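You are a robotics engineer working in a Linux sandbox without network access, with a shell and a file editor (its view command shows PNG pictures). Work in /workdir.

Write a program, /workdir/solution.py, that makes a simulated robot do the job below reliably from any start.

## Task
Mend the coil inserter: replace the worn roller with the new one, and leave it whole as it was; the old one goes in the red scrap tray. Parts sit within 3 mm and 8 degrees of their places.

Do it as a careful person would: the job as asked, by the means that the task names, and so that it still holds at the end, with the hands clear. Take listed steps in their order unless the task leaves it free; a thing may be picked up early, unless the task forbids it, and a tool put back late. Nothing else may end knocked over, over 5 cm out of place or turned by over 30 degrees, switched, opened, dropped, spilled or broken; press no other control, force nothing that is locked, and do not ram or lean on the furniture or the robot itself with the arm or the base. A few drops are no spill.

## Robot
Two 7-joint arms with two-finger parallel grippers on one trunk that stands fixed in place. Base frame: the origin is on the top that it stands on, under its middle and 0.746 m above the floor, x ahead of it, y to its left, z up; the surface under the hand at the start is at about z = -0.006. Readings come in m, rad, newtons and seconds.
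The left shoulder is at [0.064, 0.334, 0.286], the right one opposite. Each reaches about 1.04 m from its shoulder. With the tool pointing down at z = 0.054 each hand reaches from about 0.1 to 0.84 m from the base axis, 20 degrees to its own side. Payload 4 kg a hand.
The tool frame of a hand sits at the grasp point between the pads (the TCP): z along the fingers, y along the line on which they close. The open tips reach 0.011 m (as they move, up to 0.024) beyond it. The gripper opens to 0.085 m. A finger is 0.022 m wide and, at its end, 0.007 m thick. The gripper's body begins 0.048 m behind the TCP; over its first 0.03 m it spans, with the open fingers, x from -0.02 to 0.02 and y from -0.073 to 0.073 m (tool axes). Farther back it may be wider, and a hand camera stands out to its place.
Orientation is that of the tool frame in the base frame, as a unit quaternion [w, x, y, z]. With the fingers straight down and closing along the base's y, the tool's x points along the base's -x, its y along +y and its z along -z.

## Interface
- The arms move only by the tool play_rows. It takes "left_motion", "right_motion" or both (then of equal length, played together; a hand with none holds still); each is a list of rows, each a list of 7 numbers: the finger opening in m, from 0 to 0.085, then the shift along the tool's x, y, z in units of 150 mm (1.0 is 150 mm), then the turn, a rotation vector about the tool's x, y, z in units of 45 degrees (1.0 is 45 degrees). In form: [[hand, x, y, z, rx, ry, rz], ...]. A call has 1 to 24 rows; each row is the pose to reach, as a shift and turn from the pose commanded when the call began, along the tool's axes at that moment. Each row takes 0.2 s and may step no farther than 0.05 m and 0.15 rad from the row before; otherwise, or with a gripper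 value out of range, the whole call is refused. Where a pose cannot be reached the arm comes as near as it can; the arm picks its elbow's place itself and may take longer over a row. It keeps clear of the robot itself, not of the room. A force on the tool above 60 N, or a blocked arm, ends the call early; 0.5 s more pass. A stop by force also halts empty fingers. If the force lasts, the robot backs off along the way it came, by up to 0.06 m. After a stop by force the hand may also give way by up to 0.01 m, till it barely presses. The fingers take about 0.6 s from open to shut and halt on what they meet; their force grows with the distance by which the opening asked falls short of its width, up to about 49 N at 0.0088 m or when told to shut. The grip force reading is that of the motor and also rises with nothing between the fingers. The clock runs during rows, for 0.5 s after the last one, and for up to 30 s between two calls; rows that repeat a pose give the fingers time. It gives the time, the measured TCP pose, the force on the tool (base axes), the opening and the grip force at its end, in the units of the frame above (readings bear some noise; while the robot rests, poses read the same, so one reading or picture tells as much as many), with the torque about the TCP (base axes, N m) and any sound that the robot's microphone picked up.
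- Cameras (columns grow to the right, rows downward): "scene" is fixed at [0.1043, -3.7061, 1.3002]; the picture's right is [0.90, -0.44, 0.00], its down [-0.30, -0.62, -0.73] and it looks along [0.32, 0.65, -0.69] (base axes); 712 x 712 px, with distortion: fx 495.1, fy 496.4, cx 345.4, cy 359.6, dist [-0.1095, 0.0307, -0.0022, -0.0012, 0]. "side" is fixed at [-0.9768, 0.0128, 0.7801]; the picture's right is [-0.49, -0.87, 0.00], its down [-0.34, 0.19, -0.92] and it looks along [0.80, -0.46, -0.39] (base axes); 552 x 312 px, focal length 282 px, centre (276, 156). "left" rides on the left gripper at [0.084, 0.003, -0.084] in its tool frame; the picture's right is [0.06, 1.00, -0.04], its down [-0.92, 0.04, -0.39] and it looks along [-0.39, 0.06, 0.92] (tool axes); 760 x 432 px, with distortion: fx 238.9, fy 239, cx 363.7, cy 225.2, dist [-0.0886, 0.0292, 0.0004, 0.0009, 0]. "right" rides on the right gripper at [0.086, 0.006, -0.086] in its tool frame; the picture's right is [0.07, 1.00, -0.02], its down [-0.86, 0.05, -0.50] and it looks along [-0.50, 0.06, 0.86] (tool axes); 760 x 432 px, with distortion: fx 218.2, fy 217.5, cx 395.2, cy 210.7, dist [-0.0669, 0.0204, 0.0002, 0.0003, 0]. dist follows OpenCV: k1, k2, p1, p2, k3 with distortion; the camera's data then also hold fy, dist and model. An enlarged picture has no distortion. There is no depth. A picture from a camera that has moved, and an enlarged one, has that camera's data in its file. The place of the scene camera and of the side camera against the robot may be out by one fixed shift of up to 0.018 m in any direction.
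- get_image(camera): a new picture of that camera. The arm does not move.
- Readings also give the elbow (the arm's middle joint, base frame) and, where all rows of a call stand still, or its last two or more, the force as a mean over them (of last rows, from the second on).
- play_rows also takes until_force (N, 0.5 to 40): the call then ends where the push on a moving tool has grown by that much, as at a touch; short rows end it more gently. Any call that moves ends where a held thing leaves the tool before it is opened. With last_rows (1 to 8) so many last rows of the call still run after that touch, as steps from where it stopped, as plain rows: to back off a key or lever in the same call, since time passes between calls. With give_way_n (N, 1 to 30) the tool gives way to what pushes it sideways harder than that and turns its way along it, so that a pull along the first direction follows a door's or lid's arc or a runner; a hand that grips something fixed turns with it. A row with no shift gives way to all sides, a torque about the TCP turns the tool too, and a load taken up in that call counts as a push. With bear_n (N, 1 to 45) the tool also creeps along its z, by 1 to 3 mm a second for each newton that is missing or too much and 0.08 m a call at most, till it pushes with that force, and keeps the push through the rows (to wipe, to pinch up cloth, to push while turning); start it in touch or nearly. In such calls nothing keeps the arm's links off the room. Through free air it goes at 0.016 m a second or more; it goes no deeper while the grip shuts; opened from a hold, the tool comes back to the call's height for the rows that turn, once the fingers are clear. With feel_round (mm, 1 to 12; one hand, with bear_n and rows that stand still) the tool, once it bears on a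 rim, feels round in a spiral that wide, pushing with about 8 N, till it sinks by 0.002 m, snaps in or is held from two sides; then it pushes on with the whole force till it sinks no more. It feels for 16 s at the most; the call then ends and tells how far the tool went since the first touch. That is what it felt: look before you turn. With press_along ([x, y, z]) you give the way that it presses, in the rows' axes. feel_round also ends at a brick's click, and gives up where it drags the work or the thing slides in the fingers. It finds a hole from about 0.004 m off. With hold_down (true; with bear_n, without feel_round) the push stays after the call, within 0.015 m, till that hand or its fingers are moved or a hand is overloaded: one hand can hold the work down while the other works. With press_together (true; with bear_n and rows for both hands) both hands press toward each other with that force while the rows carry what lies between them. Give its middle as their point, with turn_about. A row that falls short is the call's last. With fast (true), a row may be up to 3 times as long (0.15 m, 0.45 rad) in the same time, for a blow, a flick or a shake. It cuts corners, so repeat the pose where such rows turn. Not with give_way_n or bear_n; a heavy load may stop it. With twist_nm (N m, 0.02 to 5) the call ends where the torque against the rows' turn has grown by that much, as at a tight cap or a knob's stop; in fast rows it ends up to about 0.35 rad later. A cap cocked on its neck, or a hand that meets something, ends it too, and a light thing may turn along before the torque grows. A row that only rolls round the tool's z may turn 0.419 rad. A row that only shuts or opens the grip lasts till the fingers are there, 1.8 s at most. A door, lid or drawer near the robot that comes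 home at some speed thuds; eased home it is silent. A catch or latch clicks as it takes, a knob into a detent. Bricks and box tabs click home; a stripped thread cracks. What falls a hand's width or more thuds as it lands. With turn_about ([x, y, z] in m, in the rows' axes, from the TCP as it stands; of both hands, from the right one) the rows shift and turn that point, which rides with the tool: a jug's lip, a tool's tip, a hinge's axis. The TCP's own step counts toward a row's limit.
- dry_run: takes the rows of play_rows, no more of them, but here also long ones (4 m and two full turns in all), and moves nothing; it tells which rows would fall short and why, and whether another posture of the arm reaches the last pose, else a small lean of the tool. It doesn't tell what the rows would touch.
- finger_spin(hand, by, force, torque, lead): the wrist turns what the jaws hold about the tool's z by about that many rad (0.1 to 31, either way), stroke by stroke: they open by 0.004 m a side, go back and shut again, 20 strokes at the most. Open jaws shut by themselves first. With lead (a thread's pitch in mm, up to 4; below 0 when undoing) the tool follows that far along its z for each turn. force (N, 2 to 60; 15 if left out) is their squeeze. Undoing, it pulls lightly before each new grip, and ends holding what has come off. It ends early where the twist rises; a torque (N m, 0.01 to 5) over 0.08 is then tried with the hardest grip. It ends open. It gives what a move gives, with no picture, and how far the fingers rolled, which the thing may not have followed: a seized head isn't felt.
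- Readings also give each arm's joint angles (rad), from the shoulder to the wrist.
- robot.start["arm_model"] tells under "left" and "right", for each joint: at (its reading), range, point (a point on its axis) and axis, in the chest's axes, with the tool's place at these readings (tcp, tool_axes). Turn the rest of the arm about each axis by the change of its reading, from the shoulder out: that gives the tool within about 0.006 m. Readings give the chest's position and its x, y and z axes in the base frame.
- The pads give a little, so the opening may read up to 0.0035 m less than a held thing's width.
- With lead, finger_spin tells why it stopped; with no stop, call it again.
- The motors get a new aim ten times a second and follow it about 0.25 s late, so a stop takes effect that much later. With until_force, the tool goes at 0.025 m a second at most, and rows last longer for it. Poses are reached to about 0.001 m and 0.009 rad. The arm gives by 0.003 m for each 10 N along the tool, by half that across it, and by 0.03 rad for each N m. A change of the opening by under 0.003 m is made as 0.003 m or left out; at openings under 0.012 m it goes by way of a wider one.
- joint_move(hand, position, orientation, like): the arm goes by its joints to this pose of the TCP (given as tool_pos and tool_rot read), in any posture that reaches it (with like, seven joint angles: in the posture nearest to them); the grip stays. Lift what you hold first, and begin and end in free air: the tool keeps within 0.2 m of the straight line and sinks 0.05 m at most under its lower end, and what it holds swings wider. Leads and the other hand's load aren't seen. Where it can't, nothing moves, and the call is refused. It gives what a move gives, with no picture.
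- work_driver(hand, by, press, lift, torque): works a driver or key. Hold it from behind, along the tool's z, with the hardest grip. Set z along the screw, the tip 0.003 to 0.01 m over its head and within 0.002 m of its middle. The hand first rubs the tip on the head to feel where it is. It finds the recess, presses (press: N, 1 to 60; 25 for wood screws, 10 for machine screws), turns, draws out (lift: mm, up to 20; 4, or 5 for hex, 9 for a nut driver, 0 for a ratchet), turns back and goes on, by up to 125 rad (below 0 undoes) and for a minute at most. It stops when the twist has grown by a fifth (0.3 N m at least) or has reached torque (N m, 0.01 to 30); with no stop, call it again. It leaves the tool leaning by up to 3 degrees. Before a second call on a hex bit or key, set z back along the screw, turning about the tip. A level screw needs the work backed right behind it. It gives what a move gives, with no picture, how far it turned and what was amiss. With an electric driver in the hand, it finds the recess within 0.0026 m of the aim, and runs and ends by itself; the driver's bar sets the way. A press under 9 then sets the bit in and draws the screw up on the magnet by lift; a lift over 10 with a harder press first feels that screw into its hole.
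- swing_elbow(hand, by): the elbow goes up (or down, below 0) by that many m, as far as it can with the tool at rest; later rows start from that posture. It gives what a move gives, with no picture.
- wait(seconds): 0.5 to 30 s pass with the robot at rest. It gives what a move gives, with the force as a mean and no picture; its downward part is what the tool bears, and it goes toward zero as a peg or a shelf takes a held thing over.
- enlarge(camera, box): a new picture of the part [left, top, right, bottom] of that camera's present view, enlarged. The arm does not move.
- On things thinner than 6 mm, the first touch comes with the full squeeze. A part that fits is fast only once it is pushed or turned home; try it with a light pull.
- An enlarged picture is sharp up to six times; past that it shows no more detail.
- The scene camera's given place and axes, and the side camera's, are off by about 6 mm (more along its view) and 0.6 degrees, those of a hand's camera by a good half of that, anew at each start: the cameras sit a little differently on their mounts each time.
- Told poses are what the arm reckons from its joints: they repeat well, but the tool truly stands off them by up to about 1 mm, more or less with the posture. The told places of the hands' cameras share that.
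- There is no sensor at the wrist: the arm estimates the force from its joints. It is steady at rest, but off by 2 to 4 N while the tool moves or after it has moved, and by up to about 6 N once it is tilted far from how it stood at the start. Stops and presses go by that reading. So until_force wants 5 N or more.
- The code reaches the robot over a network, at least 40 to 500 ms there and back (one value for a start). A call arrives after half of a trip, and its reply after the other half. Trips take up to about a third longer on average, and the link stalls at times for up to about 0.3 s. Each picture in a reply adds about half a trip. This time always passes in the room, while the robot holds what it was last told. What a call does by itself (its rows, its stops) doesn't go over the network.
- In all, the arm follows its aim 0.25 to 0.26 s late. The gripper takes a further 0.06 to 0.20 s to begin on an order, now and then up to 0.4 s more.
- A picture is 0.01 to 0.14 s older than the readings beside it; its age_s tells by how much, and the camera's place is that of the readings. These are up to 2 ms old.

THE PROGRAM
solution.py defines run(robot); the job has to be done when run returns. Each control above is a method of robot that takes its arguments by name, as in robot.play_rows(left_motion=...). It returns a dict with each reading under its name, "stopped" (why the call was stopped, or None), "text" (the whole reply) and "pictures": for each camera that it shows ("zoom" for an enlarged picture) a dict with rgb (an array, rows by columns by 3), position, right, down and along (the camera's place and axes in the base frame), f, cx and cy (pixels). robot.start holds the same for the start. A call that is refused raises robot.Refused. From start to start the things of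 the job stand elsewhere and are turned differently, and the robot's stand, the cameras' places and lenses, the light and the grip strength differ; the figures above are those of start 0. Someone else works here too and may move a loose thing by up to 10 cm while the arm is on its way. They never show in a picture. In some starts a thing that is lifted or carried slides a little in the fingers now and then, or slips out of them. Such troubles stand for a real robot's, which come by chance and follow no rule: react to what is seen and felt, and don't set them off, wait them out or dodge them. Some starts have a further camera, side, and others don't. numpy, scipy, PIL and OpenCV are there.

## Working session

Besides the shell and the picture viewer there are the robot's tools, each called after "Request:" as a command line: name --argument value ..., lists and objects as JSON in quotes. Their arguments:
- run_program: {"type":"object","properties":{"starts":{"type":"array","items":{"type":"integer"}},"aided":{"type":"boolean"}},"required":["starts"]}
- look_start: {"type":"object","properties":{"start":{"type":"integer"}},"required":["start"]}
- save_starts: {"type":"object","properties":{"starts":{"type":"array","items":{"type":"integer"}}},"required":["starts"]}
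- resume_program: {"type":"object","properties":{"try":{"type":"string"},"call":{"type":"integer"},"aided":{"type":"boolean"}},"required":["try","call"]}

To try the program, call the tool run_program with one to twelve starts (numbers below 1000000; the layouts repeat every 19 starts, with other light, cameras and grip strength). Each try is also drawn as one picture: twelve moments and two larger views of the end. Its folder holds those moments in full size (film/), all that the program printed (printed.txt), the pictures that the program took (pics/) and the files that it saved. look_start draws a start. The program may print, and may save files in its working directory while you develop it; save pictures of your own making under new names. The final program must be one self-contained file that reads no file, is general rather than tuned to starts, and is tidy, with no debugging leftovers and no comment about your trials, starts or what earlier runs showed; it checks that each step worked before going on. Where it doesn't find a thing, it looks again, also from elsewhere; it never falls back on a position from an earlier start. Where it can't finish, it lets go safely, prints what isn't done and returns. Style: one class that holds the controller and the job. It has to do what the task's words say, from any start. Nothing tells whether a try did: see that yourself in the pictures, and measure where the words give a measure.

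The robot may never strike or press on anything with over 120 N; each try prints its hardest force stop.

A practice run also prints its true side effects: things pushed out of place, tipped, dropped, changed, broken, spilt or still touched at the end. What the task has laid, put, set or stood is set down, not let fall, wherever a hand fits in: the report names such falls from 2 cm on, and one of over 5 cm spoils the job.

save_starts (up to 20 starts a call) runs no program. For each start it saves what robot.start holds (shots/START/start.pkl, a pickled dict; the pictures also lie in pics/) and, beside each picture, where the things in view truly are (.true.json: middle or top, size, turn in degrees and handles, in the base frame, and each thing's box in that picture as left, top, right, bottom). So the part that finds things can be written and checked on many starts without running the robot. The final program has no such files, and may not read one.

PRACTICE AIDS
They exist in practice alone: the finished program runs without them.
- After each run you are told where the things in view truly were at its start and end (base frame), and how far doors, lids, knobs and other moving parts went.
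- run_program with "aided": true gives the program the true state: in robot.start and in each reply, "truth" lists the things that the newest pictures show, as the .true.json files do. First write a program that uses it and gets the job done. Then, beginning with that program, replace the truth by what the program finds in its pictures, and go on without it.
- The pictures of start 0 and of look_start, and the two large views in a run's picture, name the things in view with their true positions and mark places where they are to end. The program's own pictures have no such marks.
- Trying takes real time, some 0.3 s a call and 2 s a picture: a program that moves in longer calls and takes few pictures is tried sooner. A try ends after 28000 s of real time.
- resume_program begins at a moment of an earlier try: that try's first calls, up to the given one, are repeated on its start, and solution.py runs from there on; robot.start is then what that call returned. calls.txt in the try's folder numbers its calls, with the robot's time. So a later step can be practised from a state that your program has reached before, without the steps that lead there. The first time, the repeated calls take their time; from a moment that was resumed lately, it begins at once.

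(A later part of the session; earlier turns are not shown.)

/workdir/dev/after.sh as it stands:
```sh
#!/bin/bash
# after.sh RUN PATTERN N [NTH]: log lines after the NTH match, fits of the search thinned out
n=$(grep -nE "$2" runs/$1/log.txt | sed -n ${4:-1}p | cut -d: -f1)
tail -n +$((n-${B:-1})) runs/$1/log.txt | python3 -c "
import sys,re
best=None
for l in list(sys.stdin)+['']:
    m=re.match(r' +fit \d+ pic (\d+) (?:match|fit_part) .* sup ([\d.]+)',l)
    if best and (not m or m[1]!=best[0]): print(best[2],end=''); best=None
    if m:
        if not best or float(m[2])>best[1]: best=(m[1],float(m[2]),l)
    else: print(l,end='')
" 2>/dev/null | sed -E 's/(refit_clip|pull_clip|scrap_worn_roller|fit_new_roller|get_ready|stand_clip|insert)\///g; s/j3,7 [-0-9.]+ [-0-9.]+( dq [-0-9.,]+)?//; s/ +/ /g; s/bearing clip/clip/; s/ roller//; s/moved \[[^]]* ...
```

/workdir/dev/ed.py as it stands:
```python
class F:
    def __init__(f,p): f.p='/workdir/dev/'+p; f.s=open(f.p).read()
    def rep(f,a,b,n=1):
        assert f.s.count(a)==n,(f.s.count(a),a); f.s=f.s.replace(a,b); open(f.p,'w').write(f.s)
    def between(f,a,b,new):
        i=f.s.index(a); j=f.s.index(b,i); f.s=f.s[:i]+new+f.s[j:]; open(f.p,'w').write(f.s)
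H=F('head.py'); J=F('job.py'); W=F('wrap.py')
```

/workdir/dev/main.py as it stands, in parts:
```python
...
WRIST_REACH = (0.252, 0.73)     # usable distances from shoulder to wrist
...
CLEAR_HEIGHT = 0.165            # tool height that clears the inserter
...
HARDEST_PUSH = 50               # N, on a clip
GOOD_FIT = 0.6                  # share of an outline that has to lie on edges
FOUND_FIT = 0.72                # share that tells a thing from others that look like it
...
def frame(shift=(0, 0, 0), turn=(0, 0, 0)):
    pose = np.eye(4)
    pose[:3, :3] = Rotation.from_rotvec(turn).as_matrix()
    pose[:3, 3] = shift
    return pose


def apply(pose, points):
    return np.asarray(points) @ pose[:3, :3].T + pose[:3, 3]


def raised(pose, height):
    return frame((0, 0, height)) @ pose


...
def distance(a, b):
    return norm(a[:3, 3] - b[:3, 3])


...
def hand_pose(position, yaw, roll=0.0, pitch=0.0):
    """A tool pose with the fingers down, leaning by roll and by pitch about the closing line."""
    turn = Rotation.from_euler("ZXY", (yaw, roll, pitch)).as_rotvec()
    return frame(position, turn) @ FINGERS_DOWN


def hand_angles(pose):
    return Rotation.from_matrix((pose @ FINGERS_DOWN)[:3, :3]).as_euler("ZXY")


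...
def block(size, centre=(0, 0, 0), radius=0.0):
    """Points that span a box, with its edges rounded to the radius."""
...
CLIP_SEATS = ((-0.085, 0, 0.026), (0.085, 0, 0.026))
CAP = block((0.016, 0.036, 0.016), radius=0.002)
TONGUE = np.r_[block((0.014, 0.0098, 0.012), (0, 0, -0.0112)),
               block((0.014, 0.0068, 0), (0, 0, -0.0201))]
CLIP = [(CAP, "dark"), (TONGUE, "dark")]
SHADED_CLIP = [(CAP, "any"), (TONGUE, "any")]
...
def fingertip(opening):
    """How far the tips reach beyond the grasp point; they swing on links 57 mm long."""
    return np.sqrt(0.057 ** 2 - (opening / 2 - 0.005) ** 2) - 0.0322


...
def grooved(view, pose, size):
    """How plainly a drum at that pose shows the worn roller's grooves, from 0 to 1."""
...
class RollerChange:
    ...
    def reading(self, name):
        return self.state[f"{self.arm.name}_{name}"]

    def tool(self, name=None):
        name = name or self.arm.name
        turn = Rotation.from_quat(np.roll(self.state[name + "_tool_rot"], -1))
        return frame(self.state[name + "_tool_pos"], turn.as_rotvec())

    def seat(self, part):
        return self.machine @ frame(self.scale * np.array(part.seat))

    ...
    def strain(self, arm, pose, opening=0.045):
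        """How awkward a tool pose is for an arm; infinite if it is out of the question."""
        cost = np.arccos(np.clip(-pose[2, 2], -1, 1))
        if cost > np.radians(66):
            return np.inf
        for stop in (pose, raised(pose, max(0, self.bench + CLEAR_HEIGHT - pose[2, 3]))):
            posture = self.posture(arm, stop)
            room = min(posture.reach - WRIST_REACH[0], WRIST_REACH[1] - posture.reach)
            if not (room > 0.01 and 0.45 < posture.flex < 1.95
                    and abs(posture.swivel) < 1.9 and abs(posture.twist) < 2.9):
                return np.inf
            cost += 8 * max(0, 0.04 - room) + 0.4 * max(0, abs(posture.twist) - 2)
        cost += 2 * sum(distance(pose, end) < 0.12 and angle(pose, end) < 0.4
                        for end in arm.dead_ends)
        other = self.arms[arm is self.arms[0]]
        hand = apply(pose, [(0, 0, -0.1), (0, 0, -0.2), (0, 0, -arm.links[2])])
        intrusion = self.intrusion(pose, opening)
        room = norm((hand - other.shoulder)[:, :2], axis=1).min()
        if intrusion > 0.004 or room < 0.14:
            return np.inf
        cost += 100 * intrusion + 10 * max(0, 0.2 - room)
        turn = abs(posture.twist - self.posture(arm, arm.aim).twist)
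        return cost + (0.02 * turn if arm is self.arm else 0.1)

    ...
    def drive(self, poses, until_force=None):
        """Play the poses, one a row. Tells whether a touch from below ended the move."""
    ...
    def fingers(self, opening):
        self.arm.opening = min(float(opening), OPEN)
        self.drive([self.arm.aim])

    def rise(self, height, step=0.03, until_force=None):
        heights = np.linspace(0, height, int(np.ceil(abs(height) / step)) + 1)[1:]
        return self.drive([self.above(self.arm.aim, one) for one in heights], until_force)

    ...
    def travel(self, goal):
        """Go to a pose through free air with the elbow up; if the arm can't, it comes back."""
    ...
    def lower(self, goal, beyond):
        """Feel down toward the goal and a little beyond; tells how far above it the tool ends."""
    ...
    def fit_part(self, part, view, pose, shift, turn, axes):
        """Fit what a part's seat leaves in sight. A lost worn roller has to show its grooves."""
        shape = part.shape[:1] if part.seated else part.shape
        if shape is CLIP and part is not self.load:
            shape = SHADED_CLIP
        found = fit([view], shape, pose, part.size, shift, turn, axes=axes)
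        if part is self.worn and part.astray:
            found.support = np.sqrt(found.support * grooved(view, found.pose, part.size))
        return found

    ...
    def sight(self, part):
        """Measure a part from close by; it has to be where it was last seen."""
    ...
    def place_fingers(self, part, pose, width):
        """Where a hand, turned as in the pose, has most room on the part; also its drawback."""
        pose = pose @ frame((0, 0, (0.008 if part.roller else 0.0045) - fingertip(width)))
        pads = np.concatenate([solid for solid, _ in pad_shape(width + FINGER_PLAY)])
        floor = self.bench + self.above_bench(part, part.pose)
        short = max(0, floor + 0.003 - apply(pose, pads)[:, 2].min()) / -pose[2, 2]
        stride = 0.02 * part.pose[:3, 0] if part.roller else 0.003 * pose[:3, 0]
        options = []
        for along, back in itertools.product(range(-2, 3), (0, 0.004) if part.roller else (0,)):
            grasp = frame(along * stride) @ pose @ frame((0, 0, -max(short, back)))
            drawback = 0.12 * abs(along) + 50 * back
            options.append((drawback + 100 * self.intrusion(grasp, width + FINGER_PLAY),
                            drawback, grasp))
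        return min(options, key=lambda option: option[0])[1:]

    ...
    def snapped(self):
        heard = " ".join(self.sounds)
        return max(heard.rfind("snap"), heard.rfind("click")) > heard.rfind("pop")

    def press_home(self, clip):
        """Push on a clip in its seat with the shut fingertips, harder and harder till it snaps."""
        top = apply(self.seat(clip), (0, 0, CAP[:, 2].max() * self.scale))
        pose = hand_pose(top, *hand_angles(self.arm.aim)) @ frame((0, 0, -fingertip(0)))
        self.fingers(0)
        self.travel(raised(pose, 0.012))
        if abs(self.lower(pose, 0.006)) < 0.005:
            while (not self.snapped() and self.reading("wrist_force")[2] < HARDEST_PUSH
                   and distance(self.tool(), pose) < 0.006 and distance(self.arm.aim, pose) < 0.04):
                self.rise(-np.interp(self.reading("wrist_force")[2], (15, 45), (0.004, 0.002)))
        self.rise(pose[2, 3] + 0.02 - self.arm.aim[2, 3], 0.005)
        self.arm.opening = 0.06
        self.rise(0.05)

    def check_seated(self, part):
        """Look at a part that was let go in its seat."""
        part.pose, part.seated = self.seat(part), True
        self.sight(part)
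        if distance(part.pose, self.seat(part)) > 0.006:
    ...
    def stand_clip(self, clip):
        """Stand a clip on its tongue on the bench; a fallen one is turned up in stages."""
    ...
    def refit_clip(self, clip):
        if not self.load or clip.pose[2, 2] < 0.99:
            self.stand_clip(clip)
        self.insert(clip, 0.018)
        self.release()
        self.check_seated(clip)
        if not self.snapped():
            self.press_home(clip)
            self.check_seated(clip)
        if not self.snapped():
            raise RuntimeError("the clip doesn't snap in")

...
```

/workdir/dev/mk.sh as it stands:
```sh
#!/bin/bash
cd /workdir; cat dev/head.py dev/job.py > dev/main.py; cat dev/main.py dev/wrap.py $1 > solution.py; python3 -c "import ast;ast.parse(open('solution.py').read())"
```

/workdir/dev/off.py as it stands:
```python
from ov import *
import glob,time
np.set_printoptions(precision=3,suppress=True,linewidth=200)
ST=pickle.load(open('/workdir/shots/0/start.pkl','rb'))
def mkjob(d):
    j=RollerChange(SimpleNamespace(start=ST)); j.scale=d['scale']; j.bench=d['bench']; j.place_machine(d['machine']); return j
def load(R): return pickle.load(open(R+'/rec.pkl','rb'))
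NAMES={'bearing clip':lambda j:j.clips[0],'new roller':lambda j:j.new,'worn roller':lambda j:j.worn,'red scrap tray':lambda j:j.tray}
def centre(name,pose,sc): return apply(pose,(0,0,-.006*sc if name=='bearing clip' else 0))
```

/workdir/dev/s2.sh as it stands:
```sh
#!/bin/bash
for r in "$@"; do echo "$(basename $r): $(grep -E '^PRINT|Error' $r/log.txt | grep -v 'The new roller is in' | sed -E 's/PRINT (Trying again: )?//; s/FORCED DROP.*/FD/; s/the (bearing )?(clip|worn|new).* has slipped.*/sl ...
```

```bash
cd /workdir/dev && export OMP_NUM_THREADS=1; (timeout 500 python3 u2.py 1 4 > /tmp/u2_old.txt &) ; sleep 5; cat > /tmp/e.py <<'EOF'
from ed import *
H.between('CAP = block(','CLIP = [(CAP','''CAP = block((0.0158, 0.0355, 0.0158), radius=0.002)
TONGUE = np.r_[block((0.0138, 0.0097, 0.012), (0, 0, -0.011)),
               block((0.0138, 0.0067, 0), (0, 0, -0.0198))]
''')
J.rep('''        """Fit what a part's seat leaves in sight. A lost worn roller has to show its grooves."""
''','''        """Fit what a part's seat leaves in sight. The worn roller is also known by its grooves."""
''')
J.rep('''        if part is self.worn and part.astray:
            found.support = np.sqrt(found.support * grooved(view, found.pose, part.size))
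''','''        if part is self.worn:
            both = np.sqrt(found.support * grooved(view, found.pose, part.size))
            found.support = both if part.astray else max(both, found.support)
''')
J.rep('''        if not self.load or clip.pose[2, 2] < 0.99:
            self.stand_clip(clip)
        self.insert''','''        if not (clip.seated or self.load and clip.pose[2, 2] > 0.99):
            self.stand_clip(clip)
        self.insert''')
J.between('''    def press_home(self, clip):''','''        self.rise(pose[2, 3] + 0.02''','''    def press_home(self, clip):
        """Push on a clip with the shut fingertips, harder and harder till it snaps into its seat.

        The hand gives way to any sideways force, which would tip the clip over.
        """
        top = apply(self.seat(clip), (0, 0, CAP[:, 2].max() * self.scale))
        pose = hand_pose(top, *hand_angles(self.arm.aim)) @ frame((0, 0, -fingertip(0)))
        self.fingers(0)
        self.travel(raised(pose, 0.012))
        unloaded = np.array(self.reading("wrist_force"))
        self.lower(pose, 0.006)
        while distance(self.tool(), pose) < 0.005 and distance(self.arm.aim, pose) < 0.05:
            *sideways, push = self.reading("wrist_force") - unloaded
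            if self.snapped() or push > HARDEST_PUSH:
                break
            step = np.r_[GIVE * np.array(sideways), -np.interp(push, (15, 45), (0.004, 0.002))]
            self.drive([frame(step) @ self.arm.aim])
''')
J.rep('''        self.rise(pose[2, 3] + 0.02 - self.arm.aim[2, 3], 0.005)
''','''        relief = (pose - self.arm.aim)[:3, 3]
        self.drive([frame(relief * k / 6) @ self.arm.aim for k in range(1, 7)])
        self.rise(0.02, 0.005)
''')
H.rep('''GOOD_FIT = 0.6 ''','''GIVE = 0.0004                   # m per N, by which the pushing hand gives way sideways
GOOD_FIT = 0.6 ''')
J.between('''        for stop in (pose, raised(pose, max(0, self.bench + CLEAR''','''        cost += 2 * sum(distance(pose, end)''','''        level_twist = self.posture(arm, hand_pose(pose[:3, 3], hand_angles(pose)[0])).twist
        for stop in (pose, raised(pose, max(0, self.bench + CLEAR_HEIGHT - pose[2, 3]))):
            posture = self.posture(arm, stop)
            room = min(posture.reach - WRIST_REACH[0], WRIST_REACH[1] - posture.reach)
            twists = np.abs((posture.twist, level_twist, posture.twist - level_twist))
            if not (room > 0.01 and 0.45 < posture.flex < 1.95
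                    and abs(posture.swivel) < 1.9 and twists.max() < 2.9):
                return np.inf
            cost += 8 * max(0, 0.04 - room) + 0.4 * max(0, twists[0] - 2)
''')
J.rep('''            drawback = 0.12 * abs(along) + 50 * back
''','''            drawback = 0.12 * abs(along) + 50 * max(short, back) if short < 0.009 else np.inf
''')
EOF
PYTHONPATH=. python3 /tmp/e.py && ./mk.sh && timeout 500 python3 u2.py 1 4 ; sleep 5; cat /tmp/u2_old.txt
```

```text
18 8 3:D!(-64,-47) | 17 8 | 16 8 1:D!(114,-68) | 15 7 1:D!(-18,-55) | 14 8 4:yyyy!(-164,-64) | 13 8 | 12 8 | 11 8 | 10 8 1:D!(104,-70) | 9 8 1:D!(107,-40) | 8 8 | 7 8 | 6 8 | 5 8 0:D!(158,39) | 4 8 1:D!(51,-55) | 3 8 | 2 8 | 1 8 | 0 6 1:D!(28,-99) | [(('down', 'xxU'), 2), (('down', 'yyU'), 1), (('down', 'yyyU'), 3), (('down', 'yyyy!'), 1), (('end', 'D!'), 1), (('end', 'xU'), 2), (('end', 'xxU'), 1), (('end', 'xyU'), 2), (('end', 'zxU'), 1), (('end', 'zxxU'), 1), (('lean', 'xU'), 7), (('side', 'D!'), 6), (('side', 'yU'), 19), (('side', 'yyU'), 19), (('side', 'zyU'), 8), (('up', 'D!'), 1), (('up', 'U'), 1)] 92.23255562782288
18 8 3:D!(-64,-47) | 17 8 | 16 8 1:D!(114,-68) | 15 7 1:D!(-18,-55) | 14 8 4:yyyy!(-164,-64) | 13 8 | 12 8 | 11 8 | 10 8 1:D!(104,-70) | 9 8 1:D!(107,-40) | 8 8 | 7 8 | 6 8 | 5 8 0:D!(158,39) | 4 8 1:D!(51,-55) | 3 8 | 2 8 | 1 8 | 0 6 1:D!(28,-99) | [(('down', 'xxU'), 2), (('down', 'yyU'), 1), (('down', 'yyyU'), 3), (('down', 'yyyy!'), 1), (('end', 'D!'), 1), (('end', 'xU'), 2), (('end', 'xxU'), 1), (('end', 'xyU'), 2), (('end', 'zxU'), 1), (('end', 'zxyU'), 1), (('lean', 'xU'), 4), (('lean', 'yU'), 3), (('side', 'D!'), 6), (('side', 'yU'), 19), (('side', 'yyU'), 19), (('side', 'zyU'), 8), (('up', 'D!'), 1), (('up', 'U'), 1)] 58.890711307525635
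```

Request:
run_program --starts '[76,77,78,79,80,81,82,83,84,85,86,87]' --aided true

```text
start 76: the program ran to its end; ended at 438 s after 221 calls; force stops 0; side effects: none; picture: runs/021_start76/film.png
truly, at the start (base frame, m): new roller middle [0.176, -0.231, 0.011], turned 147.0 degrees; bearing clip middle [0.248, -0.077, 0.074], turned -57.0 degrees; bearing clip middle [0.335, -0.21, 0.074], turned -57.0 degrees; worn roller middle [0.291, -0.143, 0.055], turned -57.0 degrees; scrap tray top [0.365, -0.34, -0.002], turned -49.0 degrees; roller leaflet middle [0.437, 0.075, 0.119], turned -61.0 degrees; red scrap tray middle [0.365, -0.34, 0.007], turned -49.0 degrees; window handle middle [0.566, 0.186, 0.73], turned to 0.0 degrees (shut 0.0, open 90.0)
truly, at the end (base frame, m): new roller middle [0.176, -0.231, 0.011], turned 147.0 degrees; bearing clip middle [0.16, -0.085, 0.007], turned -56.0 degrees; bearing clip middle [0.298, -0.284, 0.007], turned -57.0 degrees; worn roller middle [0.365, -0.341, 0.014], turned -139.0 degrees; scrap tray top [0.365, -0.341, -0.002], turned -49.0 degrees; disc binding leaflet middle [0.214, 0.452, 0.119], turned -57.0 degrees; roller leaflet middle [0.437, 0.075, 0.119], turned -61.0 degrees
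truly, parts that move: window handle turns from 0 (shut) to 90 (open) degrees: 0 at the start, 0 to 0 on the way, 0 at the end
Stopped: it went wrong too often. Not do have the second clip ready; fit the new

start 77: the program ran to its end; ended at 256 s after 168 calls; force stops 0; side effects: none; picture: runs/021_start77/film.png
truly, at the start (base frame, m): new roller middle [0.319, 0.153, 0.013], turned 16.0 degrees; bearing clip middle [0.343, -0.039, 0.081], turned -95.0 degrees; bearing clip middle [0.329, -0.208, 0.081], turned -95.0 degrees; worn roller middle [0.336, -0.124, 0.061], turned -95.0 degrees; scrap tray top [0.267, -0.337, -0.001], turned -117.0 degrees; roller leaflet middle [0.583, -0.225, 0.118], turned -94.0 degrees; banded greyboard pack middle [0.528, -0.635, 0.021], turned -115.0 degrees; green binding disc middle [0.395, 0.248, 0.015], turned -5.0 degrees; banded greyboard pack middle [0.529, -0.632, 0.003], turned -111.0 degrees; red binding disc middle [0.355, 0.251, 0.015], turned -5.0 degrees; red scrap tray middle [0.267, -0.337, 0.008], turned -117.0 degrees; blue binding disc middle [0.316, 0.255, 0.015], turned -5.0 degrees; disc binding leaflet middle [0.641, 0.394, 0.118], turned -95.0 degrees
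truly, at the end (base frame, m): new roller middle [0.336, -0.125, 0.061], turned 85.0 degrees; bearing clip middle [0.343, -0.039, 0.081], turned -95.0 degrees; bearing clip middle [0.329, -0.208, 0.081], turned -95.0 degrees; worn roller middle [0.267, -0.338, 0.016], turned -27.0 degrees; scrap tray top [0.268, -0.338, -0.001], turned -117.0 degrees; punched pocket notebook middle [0.361, 0.581, 0.047], turned -5.0 degrees; red scrap tray middle [0.268, -0.338, 0.008], turned -117.0 degrees
The new roller is in, both clips are hom

start 78: the program ran to its end; ended at 275 s after 153 calls; force stops 0; side effects: none; picture: runs/021_start78/film.png
truly, at the start (base frame, m): new roller middle [0.105, -0.115, 0.009], turned 73.0 degrees; bearing clip middle [0.327, -0.08, 0.073], turned -45.0 degrees; bearing clip middle [0.439, -0.193, 0.073], turned -45.0 degrees; worn roller middle [0.383, -0.136, 0.054], turned -45.0 degrees; scrap tray top [0.46, -0.345, -0.004], turned -64.0 degrees; roller leaflet middle [0.538, 0.048, 0.123], turned -47.0 degrees; red scrap tray middle [0.46, -0.345, 0.007], turned -64.0 degrees
truly, at the end (base frame, m): new roller middle [0.382, -0.136, 0.054], turned 135.0 degrees; bearing clip middle [0.327, -0.08, 0.073], turned -47.0 degrees; bearing clip middle [0.439, -0.193, 0.073], turned -46.0 degrees; worn roller middle [0.459, -0.342, 0.013], turned 26.0 degrees; scrap tray top [0.46, -0.345, -0.004], turned -64.0 degrees; disc binding leaflet middle [0.189, 0.432, 0.123], turned -45.0 degrees; green binding disc middle [0.137, 0.148, 0.011], turned 45.0 degrees; red binding disc middle [0.11, 0.122, 0.011], turned 45.0 degrees; blue binding disc middle [0.083, 0.095, 0.011], turned 45.0 degrees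; roller leaflet middle [0.538, 0.048, 0.123], turned -47.0 degrees
The new roller is in, both clips are hom

start 79: the program ran to its end; ended at 282 s after 167 calls; force stops 0; side effects: none; picture: runs/021_start79/film.png
truly, at the start (base frame, m): new roller middle [0.169, -0.001, 0.015], turned -174.0 degrees; bearing clip middle [0.321, -0.022, 0.08], turned -89.0 degrees; bearing clip middle [0.324, -0.184, 0.08], turned -89.0 degrees; worn roller middle [0.322, -0.103, 0.061], turned -89.0 degrees; scrap tray top [0.283, -0.341, 0.002], turned -88.0 degrees; roller leaflet middle [0.585, -0.145, 0.138], turned -88.0 degrees; banded greyboard pack middle [0.523, -0.571, 0.025], turned -97.0 degrees; banded greyboard pack middle [0.523, -0.567, 0.007], turned -94.0 degrees; red scrap tray middle [0.283, -0.341, 0.013], turned -88.0 degrees; window handle middle [0.731, 0.028, 0.734], turned to 0.0 degrees (shut 0.0, open 90.0)
truly, at the end (base frame, m): new roller middle [0.322, -0.103, 0.061], turned -89.0 degrees; bearing clip middle [0.321, -0.022, 0.08], turned -89.0 degrees; bearing clip middle [0.324, -0.184, 0.08], turned -89.0 degrees; worn roller middle [0.282, -0.34, 0.019], turned -178.0 degrees; scrap tray top [0.283, -0.341, 0.002], turned -88.0 degrees; punched pocket notebook middle [0.281, 0.602, 0.047], turned 1.0 degrees; red scrap tray middle [0.283, -0.341, 0.013], turned -88.0 degrees
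truly, parts that move: window handle turns from 0 (shut) to 90 (open) degrees: 0 at the start, 0 to 0 on the way, 0 at the end
The new roller is in, both clips are hom

start 80: the program ran to its end; ended at 271 s after 163 calls; force stops 0; side effects: none; picture: runs/021_start80/film.png
truly, at the start (base frame, m): new roller middle [0.241, 0.007, 0.014], turned -99.0 degrees; bearing clip middle [0.328, 0.035, 0.081], turned -80.0 degrees; bearing clip middle [0.358, -0.128, 0.081], turned -80.0 degrees; worn roller middle [0.343, -0.047, 0.061], turned -80.0 degrees; scrap tray top [0.338, -0.303, 0.001], turned -77.0 degrees; roller leaflet middle [0.602, 0.009, 0.137], turned -79.0 degrees; red scrap tray middle [0.338, -0.303, 0.011], turned -77.0 degrees; green binding disc middle [0.304, 0.327, 0.016], turned 10.0 degrees; banded greyboard pack middle [0.652, -0.507, 0.024], turned -29.0 degrees; red binding disc middle [0.265, 0.32, 0.016], turned 10.0 degrees; banded greyboard pack middle [0.649, -0.506, 0.006], turned -25.0 degrees; blue binding disc middle [0.227, 0.313, 0.016], turned 10.0 degrees
truly, at the end (base frame, m): new roller middle [0.343, -0.046, 0.061], turned -80.0 degrees; bearing clip middle [0.328, 0.035, 0.081], turned -80.0 degrees; bearing clip middle [0.358, -0.128, 0.081], turned -79.0 degrees; worn roller middle [0.337, -0.303, 0.018], turned -167.0 degrees; scrap tray top [0.338, -0.303, 0.001], turned -77.0 degrees; blue binding disc middle [0.227, 0.313, 0.016], turned 10.0 degrees; red binding disc middle [0.265, 0.32, 0.016], turned 10.0 degrees; green binding disc middle [0.304, 0.327, 0.016], turned 10.0 degrees
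The new roller is in, both clips are hom

start 81: the program ran to its end; ended at 422 s after 251 calls; force stops 0; side effects: none; picture: runs/021_start81/film.png
truly, at the start (base frame, m): new roller middle [0.427, 0.1, 0.016], turned 128.0 degrees; bearing clip middle [0.353, -0.042, 0.08], turned -97.0 degrees; bearing clip middle [0.334, -0.198, 0.08], turned -97.0 degrees; worn roller middle [0.343, -0.12, 0.061], turned -97.0 degrees; scrap tray top [0.274, -0.301, 0.003], turned -91.0 degrees; banded greyboard pack middle [0.487, -0.589, 0.027], turned -110.0 degrees; banded greyboard pack middle [0.488, -0.586, 0.009], turned -106.0 degrees; roller leaflet middle [0.588, -0.179, 0.129], turned -98.0 degrees; red scrap tray middle [0.274, -0.301, 0.013], turned -91.0 degrees; green binding disc middle [0.421, 0.249, 0.021], turned -7.0 degrees; red binding disc middle [0.378, 0.254, 0.021], turned -7.0 degrees
truly, at the end (base frame, m): new roller middle [0.342, -0.12, 0.061], turned 83.0 degrees; bearing clip middle [0.353, -0.042, 0.08], turned -97.0 degrees; bearing clip middle [0.334, -0.198, 0.08], turned -97.0 degrees; worn roller middle [0.272, -0.303, 0.02], turned 179.0 degrees; scrap tray top [0.274, -0.301, 0.003], turned -91.0 degrees; punched pocket notebook middle [0.397, 0.583, 0.056], turned -7.0 degrees
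The new roller is in, both clips are hom

start 82: the program ran to its end; ended at 302 s after 168 calls; force stops 0; side effects: none; picture: runs/021_start82/film.png
truly, at the start (base frame, m): new roller middle [0.377, 0.207, 0.017], turned -30.0 degrees; bearing clip middle [0.33, 0.025, 0.085], turned -87.0 degrees; bearing clip middle [0.34, -0.144, 0.085], turned -87.0 degrees; worn roller middle [0.335, -0.06, 0.065], turned -87.0 degrees; scrap tray top [0.24, -0.233, 0.003], turned -87.0 degrees; roller leaflet middle [0.588, -0.084, 0.131], turned -88.0 degrees; green binding disc middle [0.342, 0.317, 0.019], turned 3.0 degrees; red binding disc middle [0.302, 0.315, 0.019], turned 3.0 degrees; banded greyboard pack middle [0.551, -0.488, 0.026], turned -87.0 degrees; red scrap tray middle [0.24, -0.233, 0.013], turned -87.0 degrees; banded greyboard pack middle [0.551, -0.484, 0.008], turned -83.0 degrees; blue binding disc middle [0.262, 0.312, 0.019], turned 3.0 degrees; yellow binding disc middle [0.222, 0.31, 0.019], turned 3.0 degrees
truly, at the end (base frame, m): new roller middle [0.335, -0.06, 0.065], turned -87.0 degrees; bearing clip middle [0.33, 0.025, 0.085], turned -87.0 degrees; bearing clip middle [0.34, -0.144, 0.085], turned -87.0 degrees; worn roller middle [0.24, -0.236, 0.02], turned -177.0 degrees; scrap tray top [0.24, -0.233, 0.003], turned -87.0 degrees; punched pocket notebook middle [0.262, 0.642, 0.051], turned 3.0 degrees
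The new roller is in, both clips are hom

start 83: the program ran to its end; ended at 245 s after 165 calls; force stops 0; side effects: none; picture: runs/021_start83/film.png
truly, at the start (base frame, m): new roller middle [0.253, 0.011, 0.013], turned -79.0 degrees; bearing clip middle [0.346, 0.02, 0.077], turned -88.0 degrees; bearing clip middle [0.352, -0.141, 0.077], turned -88.0 degrees; worn roller middle [0.349, -0.06, 0.058], turned -88.0 degrees; scrap tray top [0.301, -0.284, -0.001], turned -75.0 degrees; roller leaflet middle [0.567, 0.025, 0.135], turned -91.0 degrees; red scrap tray middle [0.301, -0.284, 0.009], turned -75.0 degrees; banded greyboard pack middle [0.582, -0.53, 0.023], turned -131.0 degrees; banded greyboard pack middle [0.584, -0.527, 0.005], turned -127.0 degrees; green binding disc middle [0.36, 0.315, 0.015], turned 2.0 degrees; red binding disc middle [0.322, 0.314, 0.015], turned 2.0 degrees; blue binding disc middle [0.284, 0.312, 0.015], turned 2.0 degrees; yellow binding disc middle [0.245, 0.31, 0.015], turned 2.0 degrees
truly, at the end (base frame, m): new roller middle [0.349, -0.059, 0.058], turned -88.0 degrees; bearing clip middle [0.346, 0.02, 0.077], turned -87.0 degrees; bearing clip middle [0.352, -0.141, 0.077], turned -87.0 degrees; worn roller middle [0.3, -0.288, 0.016], turned -165.0 degrees; scrap tray top [0.301, -0.284, -0.001], turned -75.0 degrees; punched pocket notebook middle [0.289, 0.643, 0.046], turned 2.0 degrees; yellow binding disc middle [0.245, 0.31, 0.015], turned 2.0 degrees; blue binding disc middle [0.284, 0.312, 0.015], turned 2.0 degrees
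The new roller is in, both clips are hom

start 84: the program ran to its end; ended at 295 s after 172 calls; force stops 0; side effects: none; picture: runs/021_start84/film.png
truly, at the start (base frame, m): new roller middle [0.166, 0.07, 0.017], turned -34.0 degrees; bearing clip middle [0.363, 0.023, 0.088], turned -88.0 degrees; bearing clip middle [0.37, -0.154, 0.088], turned -88.0 degrees; worn roller middle [0.366, -0.065, 0.067], turned -88.0 degrees; scrap tray top [0.378, -0.306, 0.002], turned -116.0 degrees; roller leaflet middle [0.579, 0.044, 0.129], turned -85.0 degrees; red scrap tray middle [0.378, -0.306, 0.011], turned -116.0 degrees; green binding disc middle [0.382, 0.311, 0.018], turned 2.0 degrees; red binding disc middle [0.342, 0.31, 0.018], turned 2.0 degrees; blue binding disc middle [0.301, 0.308, 0.018], turned 2.0 degrees; banded greyboard pack middle [0.611, -0.547, 0.027], turned -107.0 degrees
truly, at the end (base frame, m): new roller middle [0.367, -0.064, 0.067], turned -88.0 degrees; bearing clip middle [0.363, 0.023, 0.088], turned -87.0 degrees; bearing clip middle [0.37, -0.154, 0.088], turned -88.0 degrees; worn roller middle [0.378, -0.306, 0.02], turned -26.0 degrees; scrap tray top [0.378, -0.306, 0.002], turned -116.0 degrees; punched pocket notebook middle [0.308, 0.638, 0.051], turned 2.0 degrees
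The new roller is in, both clips are hom

start 85: the program ran to its end; ended at 265 s after 159 calls; force stops 0; side effects: none; picture: runs/021_start85/film.png
truly, at the start (base frame, m): new roller middle [0.287, 0.124, 0.02], turned 14.0 degrees; bearing clip middle [0.341, 0.029, 0.082], turned -76.0 degrees; bearing clip middle [0.381, -0.137, 0.082], turned -76.0 degrees; worn roller middle [0.361, -0.054, 0.062], turned -76.0 degrees; scrap tray top [0.331, -0.251, -0.001], turned 96.0 degrees; red scrap tray middle [0.331, -0.251, 0.009], turned 96.0 degrees; roller leaflet middle [0.602, 0.029, 0.121], turned -77.0 degrees; green binding disc middle [0.302, 0.317, 0.016], turned 14.0 degrees; red binding disc middle [0.262, 0.307, 0.016], turned 14.0 degrees; blue binding disc middle [0.223, 0.298, 0.016], turned 14.0 degrees; banded greyboard pack middle [0.692, -0.481, 0.022], turned -77.0 degrees; yellow binding disc middle [0.184, 0.288, 0.016], turned 14.0 degrees; banded greyboard pack middle [0.691, -0.477, 0.005], turned -73.0 degrees
truly, at the end (base frame, m): new roller middle [0.361, -0.055, 0.062], turned 104.0 degrees; bearing clip middle [0.341, 0.029, 0.082], turned -76.0 degrees; bearing clip middle [0.381, -0.137, 0.082], turned -76.0 degrees; worn roller middle [0.333, -0.254, 0.017], turned 6.0 degrees; scrap tray top [0.331, -0.251, -0.001], turned 96.0 degrees; punched pocket notebook middle [0.164, 0.624, 0.049], turned 14.0 degrees
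The new roller is in, both clips are hom

start 86: the program ran to its end; ended at 429 s after 272 calls; force stops 0; side effects: none; picture: runs/021_start86/film.png
truly, at the start (base frame, m): new roller middle [0.151, 0.045, 0.017], turned 40.0 degrees; bearing clip middle [0.245, -0.019, 0.076], turned -50.0 degrees; bearing clip middle [0.348, -0.143, 0.076], turned -50.0 degrees; worn roller middle [0.297, -0.081, 0.057], turned -50.0 degrees; scrap tray top [0.373, -0.256, -0.002], turned -70.0 degrees; roller leaflet middle [0.435, 0.111, 0.129], turned -51.0 degrees; red scrap tray middle [0.373, -0.256, 0.008], turned -70.0 degrees; banded greyboard pack middle [0.747, -0.255, 0.019], turned -51.0 degrees; banded greyboard pack middle [0.744, -0.252, 0.002], turned -48.0 degrees; window handle middle [0.532, 0.278, 0.731], turned to 0.0 degrees (shut 0.0, open 90.0)
truly, at the end (base frame, m): new roller middle [0.297, -0.081, 0.057], turned -50.0 degrees; bearing clip middle [0.245, -0.019, 0.076], turned 130.0 degrees; bearing clip middle [0.348, -0.143, 0.076], turned -50.0 degrees; worn roller middle [0.369, -0.259, 0.015], turned -157.0 degrees; scrap tray top [0.371, -0.263, -0.002], turned -68.0 degrees; roller leaflet middle [0.435, 0.111, 0.129], turned -51.0 degrees; disc binding leaflet middle [0.152, 0.502, 0.129], turned -50.0 degrees; green binding disc middle [0.079, 0.225, 0.014], turned 40.0 degrees; red binding disc middle [0.048, 0.2, 0.014], turned 40.0 degrees; blue binding disc middle [0.018, 0.174, 0.014], turned 40.0 degrees; window handle middle [0.532, 0.278, 0.731], turned to 0.0 degrees (shut 0.0, open 90.0)
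truly, parts that move: window handle turns from 0 (shut) to 90 (open) degrees: 0 at the start, 0 to 0 on the way, 0 at the end
The new roller is in, both clips are hom

start 87: the program ran to its end; ended at 350 s after 183 calls; force stops 0; side effects: none; picture: runs/021_start87/film.png
truly, at the start (base frame, m): new roller middle [0.206, 0.227, 0.012], turned 17.0 degrees; bearing clip middle [0.293, 0.05, 0.076], turned -77.0 degrees; bearing clip middle [0.33, -0.106, 0.076], turned -77.0 degrees; worn roller middle [0.311, -0.028, 0.057], turned -77.0 degrees; scrap tray top [0.366, -0.227, -0.001], turned -95.0 degrees; roller leaflet middle [0.567, 0.032, 0.13], turned -77.0 degrees; red scrap tray middle [0.366, -0.227, 0.009], turned -95.0 degrees; green binding disc middle [0.25, 0.343, 0.013], turned 13.0 degrees; red binding disc middle [0.214, 0.334, 0.013], turned 13.0 degrees; blue binding disc middle [0.177, 0.326, 0.013], turned 13.0 degrees
truly, at the end (base frame, m): new roller middle [0.312, -0.028, 0.057], turned 103.0 degrees; bearing clip middle [0.293, 0.05, 0.076], turned -77.0 degrees; bearing clip middle [0.33, -0.106, 0.076], turned -77.0 degrees; worn roller middle [0.365, -0.23, 0.015], turned -5.0 degrees; scrap tray top [0.366, -0.227, -0.001], turned -95.0 degrees; punched pocket notebook middle [0.12, 0.651, 0.044], turned 13.0 degrees; disc binding leaflet middle [0.444, 0.558, 0.13], turned -77.0 degrees; blue binding disc middle [0.177, 0.326, 0.013], turned 13.0 degrees; red binding disc middle [0.214, 0.334, 0.013], turned 13.0 degrees; yellow binding disc middle [0.14, 0.317, 0.013], turned 13.0 degrees; green binding disc middle [0.25, 0.343, 0.013], turned 13.0 degrees
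The new roller is in, both clips are hom
```

```bash
cd /workdir && dev/s2.sh runs/021*; for r in runs/021*; do echo ${r: -2} $(grep -E "heard.*snap" $r/log.txt | sed -E "s/.*F (\[[^]]*\]).*/\1/" | tr '\n' ' '); done | tr '\n' ';'; B=1 W=170 dev/after.sh 021_start78 press_home/lower 12
```

```text
021_start76:  the bearing clip doesn't come free; the arm fell short of its goal; the fingers missed the bearing clip x10; Stopped: it went wrong too often. Not done: have t;
021_start77: 
021_start78: 
021_start79: 
021_start80: 
021_start81:  something is in the way of the new roller; the new roller doesn't come to rest where it shoul x2; the fingers missed the bearing clip;
021_start82: 
021_start83: 
021_start84:  slip-new; stopped in row 3 (right hand): the held thing left;
021_start85: 
021_start86:  slip-clip; the arm fell short of its goal; slip-worn; the bearing clip is not where it was;
021_start87:  slip-new;
76;77 [-1 1 27] [-2 2 30];78 [-4 2 20] [-4 2 25];79 [-4 -1 23] [-2 3 22];80 [-3 0 27] [-3 5 27];81 [-2 -4 29] [-1 4 28];82 [-1 -3 23] [-2 2 28];83 [-2 3 36] [-3 1 32];84 [-5 2 23] [ 0 2 16];85 [-2 2 31] [-3 2 28];86 [-2 4 22] [-3 2 33];87 [ 0 0 20] [ 0 3 18];114 214s press_home/travel l [0.3261, -0.0779, 0.1227] [134 0 -1] F [-2 -1 -2] w 0.0 g36 
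115 216s press_home/lower l [0.3262, -0.0781, 0.1114] [134 0 -1] F [0 -1 0] w 0.0 g34 {'stopped': 'TOUCH'}
116 218s press_home l [0.3269, -0.0785, 0.1111] [134 0 0] F [-2 0 7] w 0.0 g34 
117 219s press_home l [0.3268, -0.0787, 0.1109] [134 0 0] F [-2 2 14] w 0.0 g34 
118 220s press_home l [0.3263, -0.0783, 0.1098] [134 0 0] F [-4 2 20] w 0.0 g34 {'heard': 'snap'}
119 222s press_home l [0.3261, -0.0777, 0.1107] [134 0 -1] F [0 -2 -2] w 0.0 g35 
120 224s press_home/rise l [0.3261, -0.0778, 0.1307] [134 0 0] F [0 -2 -4] w 0.0 g35 
121 225s press_home/rise l [0.3263, -0.0777, 0.1814] [134 0 0] F [-2 -4 -3] w 0.0609 g0 
 fit 104 pic 36 fit_part clip sup 0.91 vis 1.00 [0.3269 -0.0793 0.0814] 1.4deg ERR [-0.1 0.7 2.8]
123 228s take/travel l [0.3638, -0.2511, 0.11] [134 0 0] F [-1 -2 0] w 0.0429 g0 
 fit 105 pic 37 fit_part clip sup 0.99 vis 1.00 [0.3637 -0.2525 0.014 ] 0.8deg ERR [0.7 0.5 3.4]
125 230s take/close_on/travel l [0.3635, -0.251, 0.0656] [134 0 0] F [-1 -1 -3] w 0.0429 g0 
```

```bash
cd /workdir && B=22 W=160 dev/after.sh 021_start76 "doesn't come free" 24;  B=11 W=160 dev/after.sh 021_start76 "fingers missed" 12;  B=9 W=160 dev/after.sh 021_start76 "fingers missed" 10 5
```

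```text
39 70s carry/travel l [0.1594, -0.0858, 0.0668] [124 0 0] F [1 2 0] w 0.0337 g41 
 INHAND clip [-0.9 -0.1 25.8] -56.0 0
 fit 41 pic 15 fit_part clip sup 0.99 vis 1.00 [0.1584 -0.0857 0.0472] 0.2deg ERR [-0.6 -0.8 0.6]
41 71s bring_down/travel l [0.1607, -0.0856, 0.0567] [124 0 0] F [0 -1 1] w 0.0337 g40 
42 74s bring_down/lower l [0.1602, -0.0855, 0.0327] [124 0 0] F [0 2 0] w 0.0337 g41 {'stopped': 'TOUCH'}
43 75s release/fingers l [0.1603, -0.0855, 0.0326] [124 0 0] F [2 2 0] w 0.0425 g0 
44 76s release/rise l [0.1604, -0.0861, 0.063] [124 0 0] F [0 2 -1] w 0.0425 g0 
45 77s release/rise l [0.1606, -0.0854, 0.1128] [124 0 0] F [1 1 1] w 0.0603 g0 
 TRUTH clip [0.16, -0.085, 0.007] -56.0 0
 fit 43 pic 16 fit_part clip sup 0.99 vis 1.00 [0.1595 -0.0864 0.015 ] 0.6deg ERR [-0.6 -1.3 2.4]
47 81s clip_places/free_spots/hover/switch_to/stand_by/travel l [0.2745, 0.2578, 0.3648] [70 0 0] F [0 1 1] w 0.0603 g0 
48 85s clip_places/free_spots/hover/travel r [0.1981, -0.2049, 0.2239] [120 0 0] F [1 0 0] w 0.0851 g0 
49 87s clip_places/free_spots/hover/travel swing_elbow r [0.1982, -0.2051, 0.2239] [120 0 0] F [0 0 0] w 0.0851 g0 
51 91s take/switch_to/stand_by/travel r [0.1393, -0.5469, 0.3644] [-160 0 0] F [0 0 0] w 0.0851 g0 
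52 93s take/switch_to/stand_by/travel swing_elbow r [0.1399, -0.5469, 0.3644] [-160 0 0] F [0 0 1] w 0.0851 g0 
53 97s take/travel l [0.3347, -0.2106, 0.1792] [123 0 0] F [0 2 0] w 0.0425 g0 
 fit 44 pic 18 sight_machine machine sup 0.93 vis 0.46 [0.2906 -0.1436 0.0554] 0.1deg ERR [-0.4 -0.6 0.4]
55 98s take/close_on/travel l [0.3344, -0.2099, 0.1336] [123 0 0] F [-2 2 0] w 0.0425 g0 
56 101s take/close_on/lower l [0.3346, -0.2099, 0.098] [123 0 0] F [1 0 1] w 0.0425 g0 
57 102s take/close_on/fingers l [0.3349, -0.2098, 0.0993] [123 0 0] F [2 1 2] w 0.0337 g40 
58 104s take/rise l [0.335, -0.21, 0.0994] [123 0 -1] F [11 -17 -25] w 0.0337 g41 
PRINT Trying again: the clip doesn't come free
59 106s back_off/rise l [0.3341, -0.2093, 0.1583] [123 0 0] F [1 1 -1] w 0.0337 g41 {'heard': 'pop'}
60 108s clip_places/free_spots/hover/travel l [0.1973, -0.2015, 0.2588] [120 0 1] F [2 0 1] w 0.0337 g41 
 fit 64 pic 26 fit_part worn sup 0.50 vis 0.83 [0.4011 -0.3068 0.0097] 2.8deg ERR [36.1 34.2 -4.3] g0.73
92 158s clip_places/free_spots/hover/travel r [0.1977, -0.2056, 0.2226] [120 0 0] F [1 0 1] w 0.0851 g0 
94 162s take/switch_to/stand_by/travel r [0.1398, -0.5465, 0.3646] [-160 0 0] F [0 1 0] w 0.0851 g0 
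95 165s take/switch_to/stand_by/travel swing_elbow r [0.1396, -0.5465, 0.3647] [-160 0 0] F [0 0 0] w 0.0851 g0 
96 169s take/travel l [0.3346, -0.2111, 0.1786] [123 0 0] F [-1 0 1] w 0.0425 g0 
 fit 66 pic 28 sight_machine machine sup 0.68 vis 0.45 [0.2906 -0.1434 0.0553] 0.0deg ERR [-0.4 -0.4 0.3]
98 170s take/close_on/travel l [0.3341, -0.2097, 0.1325] [123 0 0] F [1 0 1] w 0.0425 g0 
99 173s take/close_on/lower l [0.3346, -0.2104, 0.0987] [123 0 0] F [1 1 0] w 0.0425 g0 
100 174s take/close_on/fingers l [0.3346, -0.2104, 0.0987] [123 0 0] F [1 1 0] w 0.0 g31 
101 176s take/close_on/fingers l [0.3346, -0.2104, 0.0987] [123 0 0] F [1 1 0] w 0.0425 g0 
PRINT Trying again: the fingers missed the clip
102 178s back_off/rise l [0.3342, -0.2099, 0.1596] [123 0 0] F [2 1 -1] w 0.0425 g0 
146 275s clip_places/free_spots/hover/travel swing_elbow r [0.1987, -0.2047, 0.2229] [120 0 0] F [1 0 0] w 0.0851 g0 
148 279s take/switch_to/stand_by/travel r [0.1395, -0.5472, 0.3643] [-160 0 0] F [0 1 1] w 0.0851 g0 
149 282s take/switch_to/stand_by/travel swing_elbow r [0.1397, -0.547, 0.3642] [-160 0 0] F [0 0 1] w 0.0851 g0 
150 285s take/travel l [0.3343, -0.2107, 0.1784] [123 0 0] F [3 -2 0] w 0.0429 g0 
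 fit 70 pic 36 sight_machine machine sup 0.69 vis 0.45 [0.2905 -0.1436 0.0554] 0.0deg ERR [-0.5 -0.6 0.4]
152 286s take/close_on/travel l [0.3346, -0.2099, 0.134] [123 0 0] F [1 1 0] w 0.0429 g0 
153 289s take/close_on/lower l [0.3348, -0.21, 0.0986] [123 0 0] F [-1 1 1] w 0.0429 g0 
154 290s take/close_on/fingers l [0.3348, -0.2101, 0.0988] [123 0 0] F [-1 1 0] w 0.0 g27 
155 292s take/close_on/fingers l [0.3348, -0.2101, 0.0987] [123 0 0] F [-1 1 0] w 0.0425 g0 
PRINT Trying again: the fingers missed the clip
```

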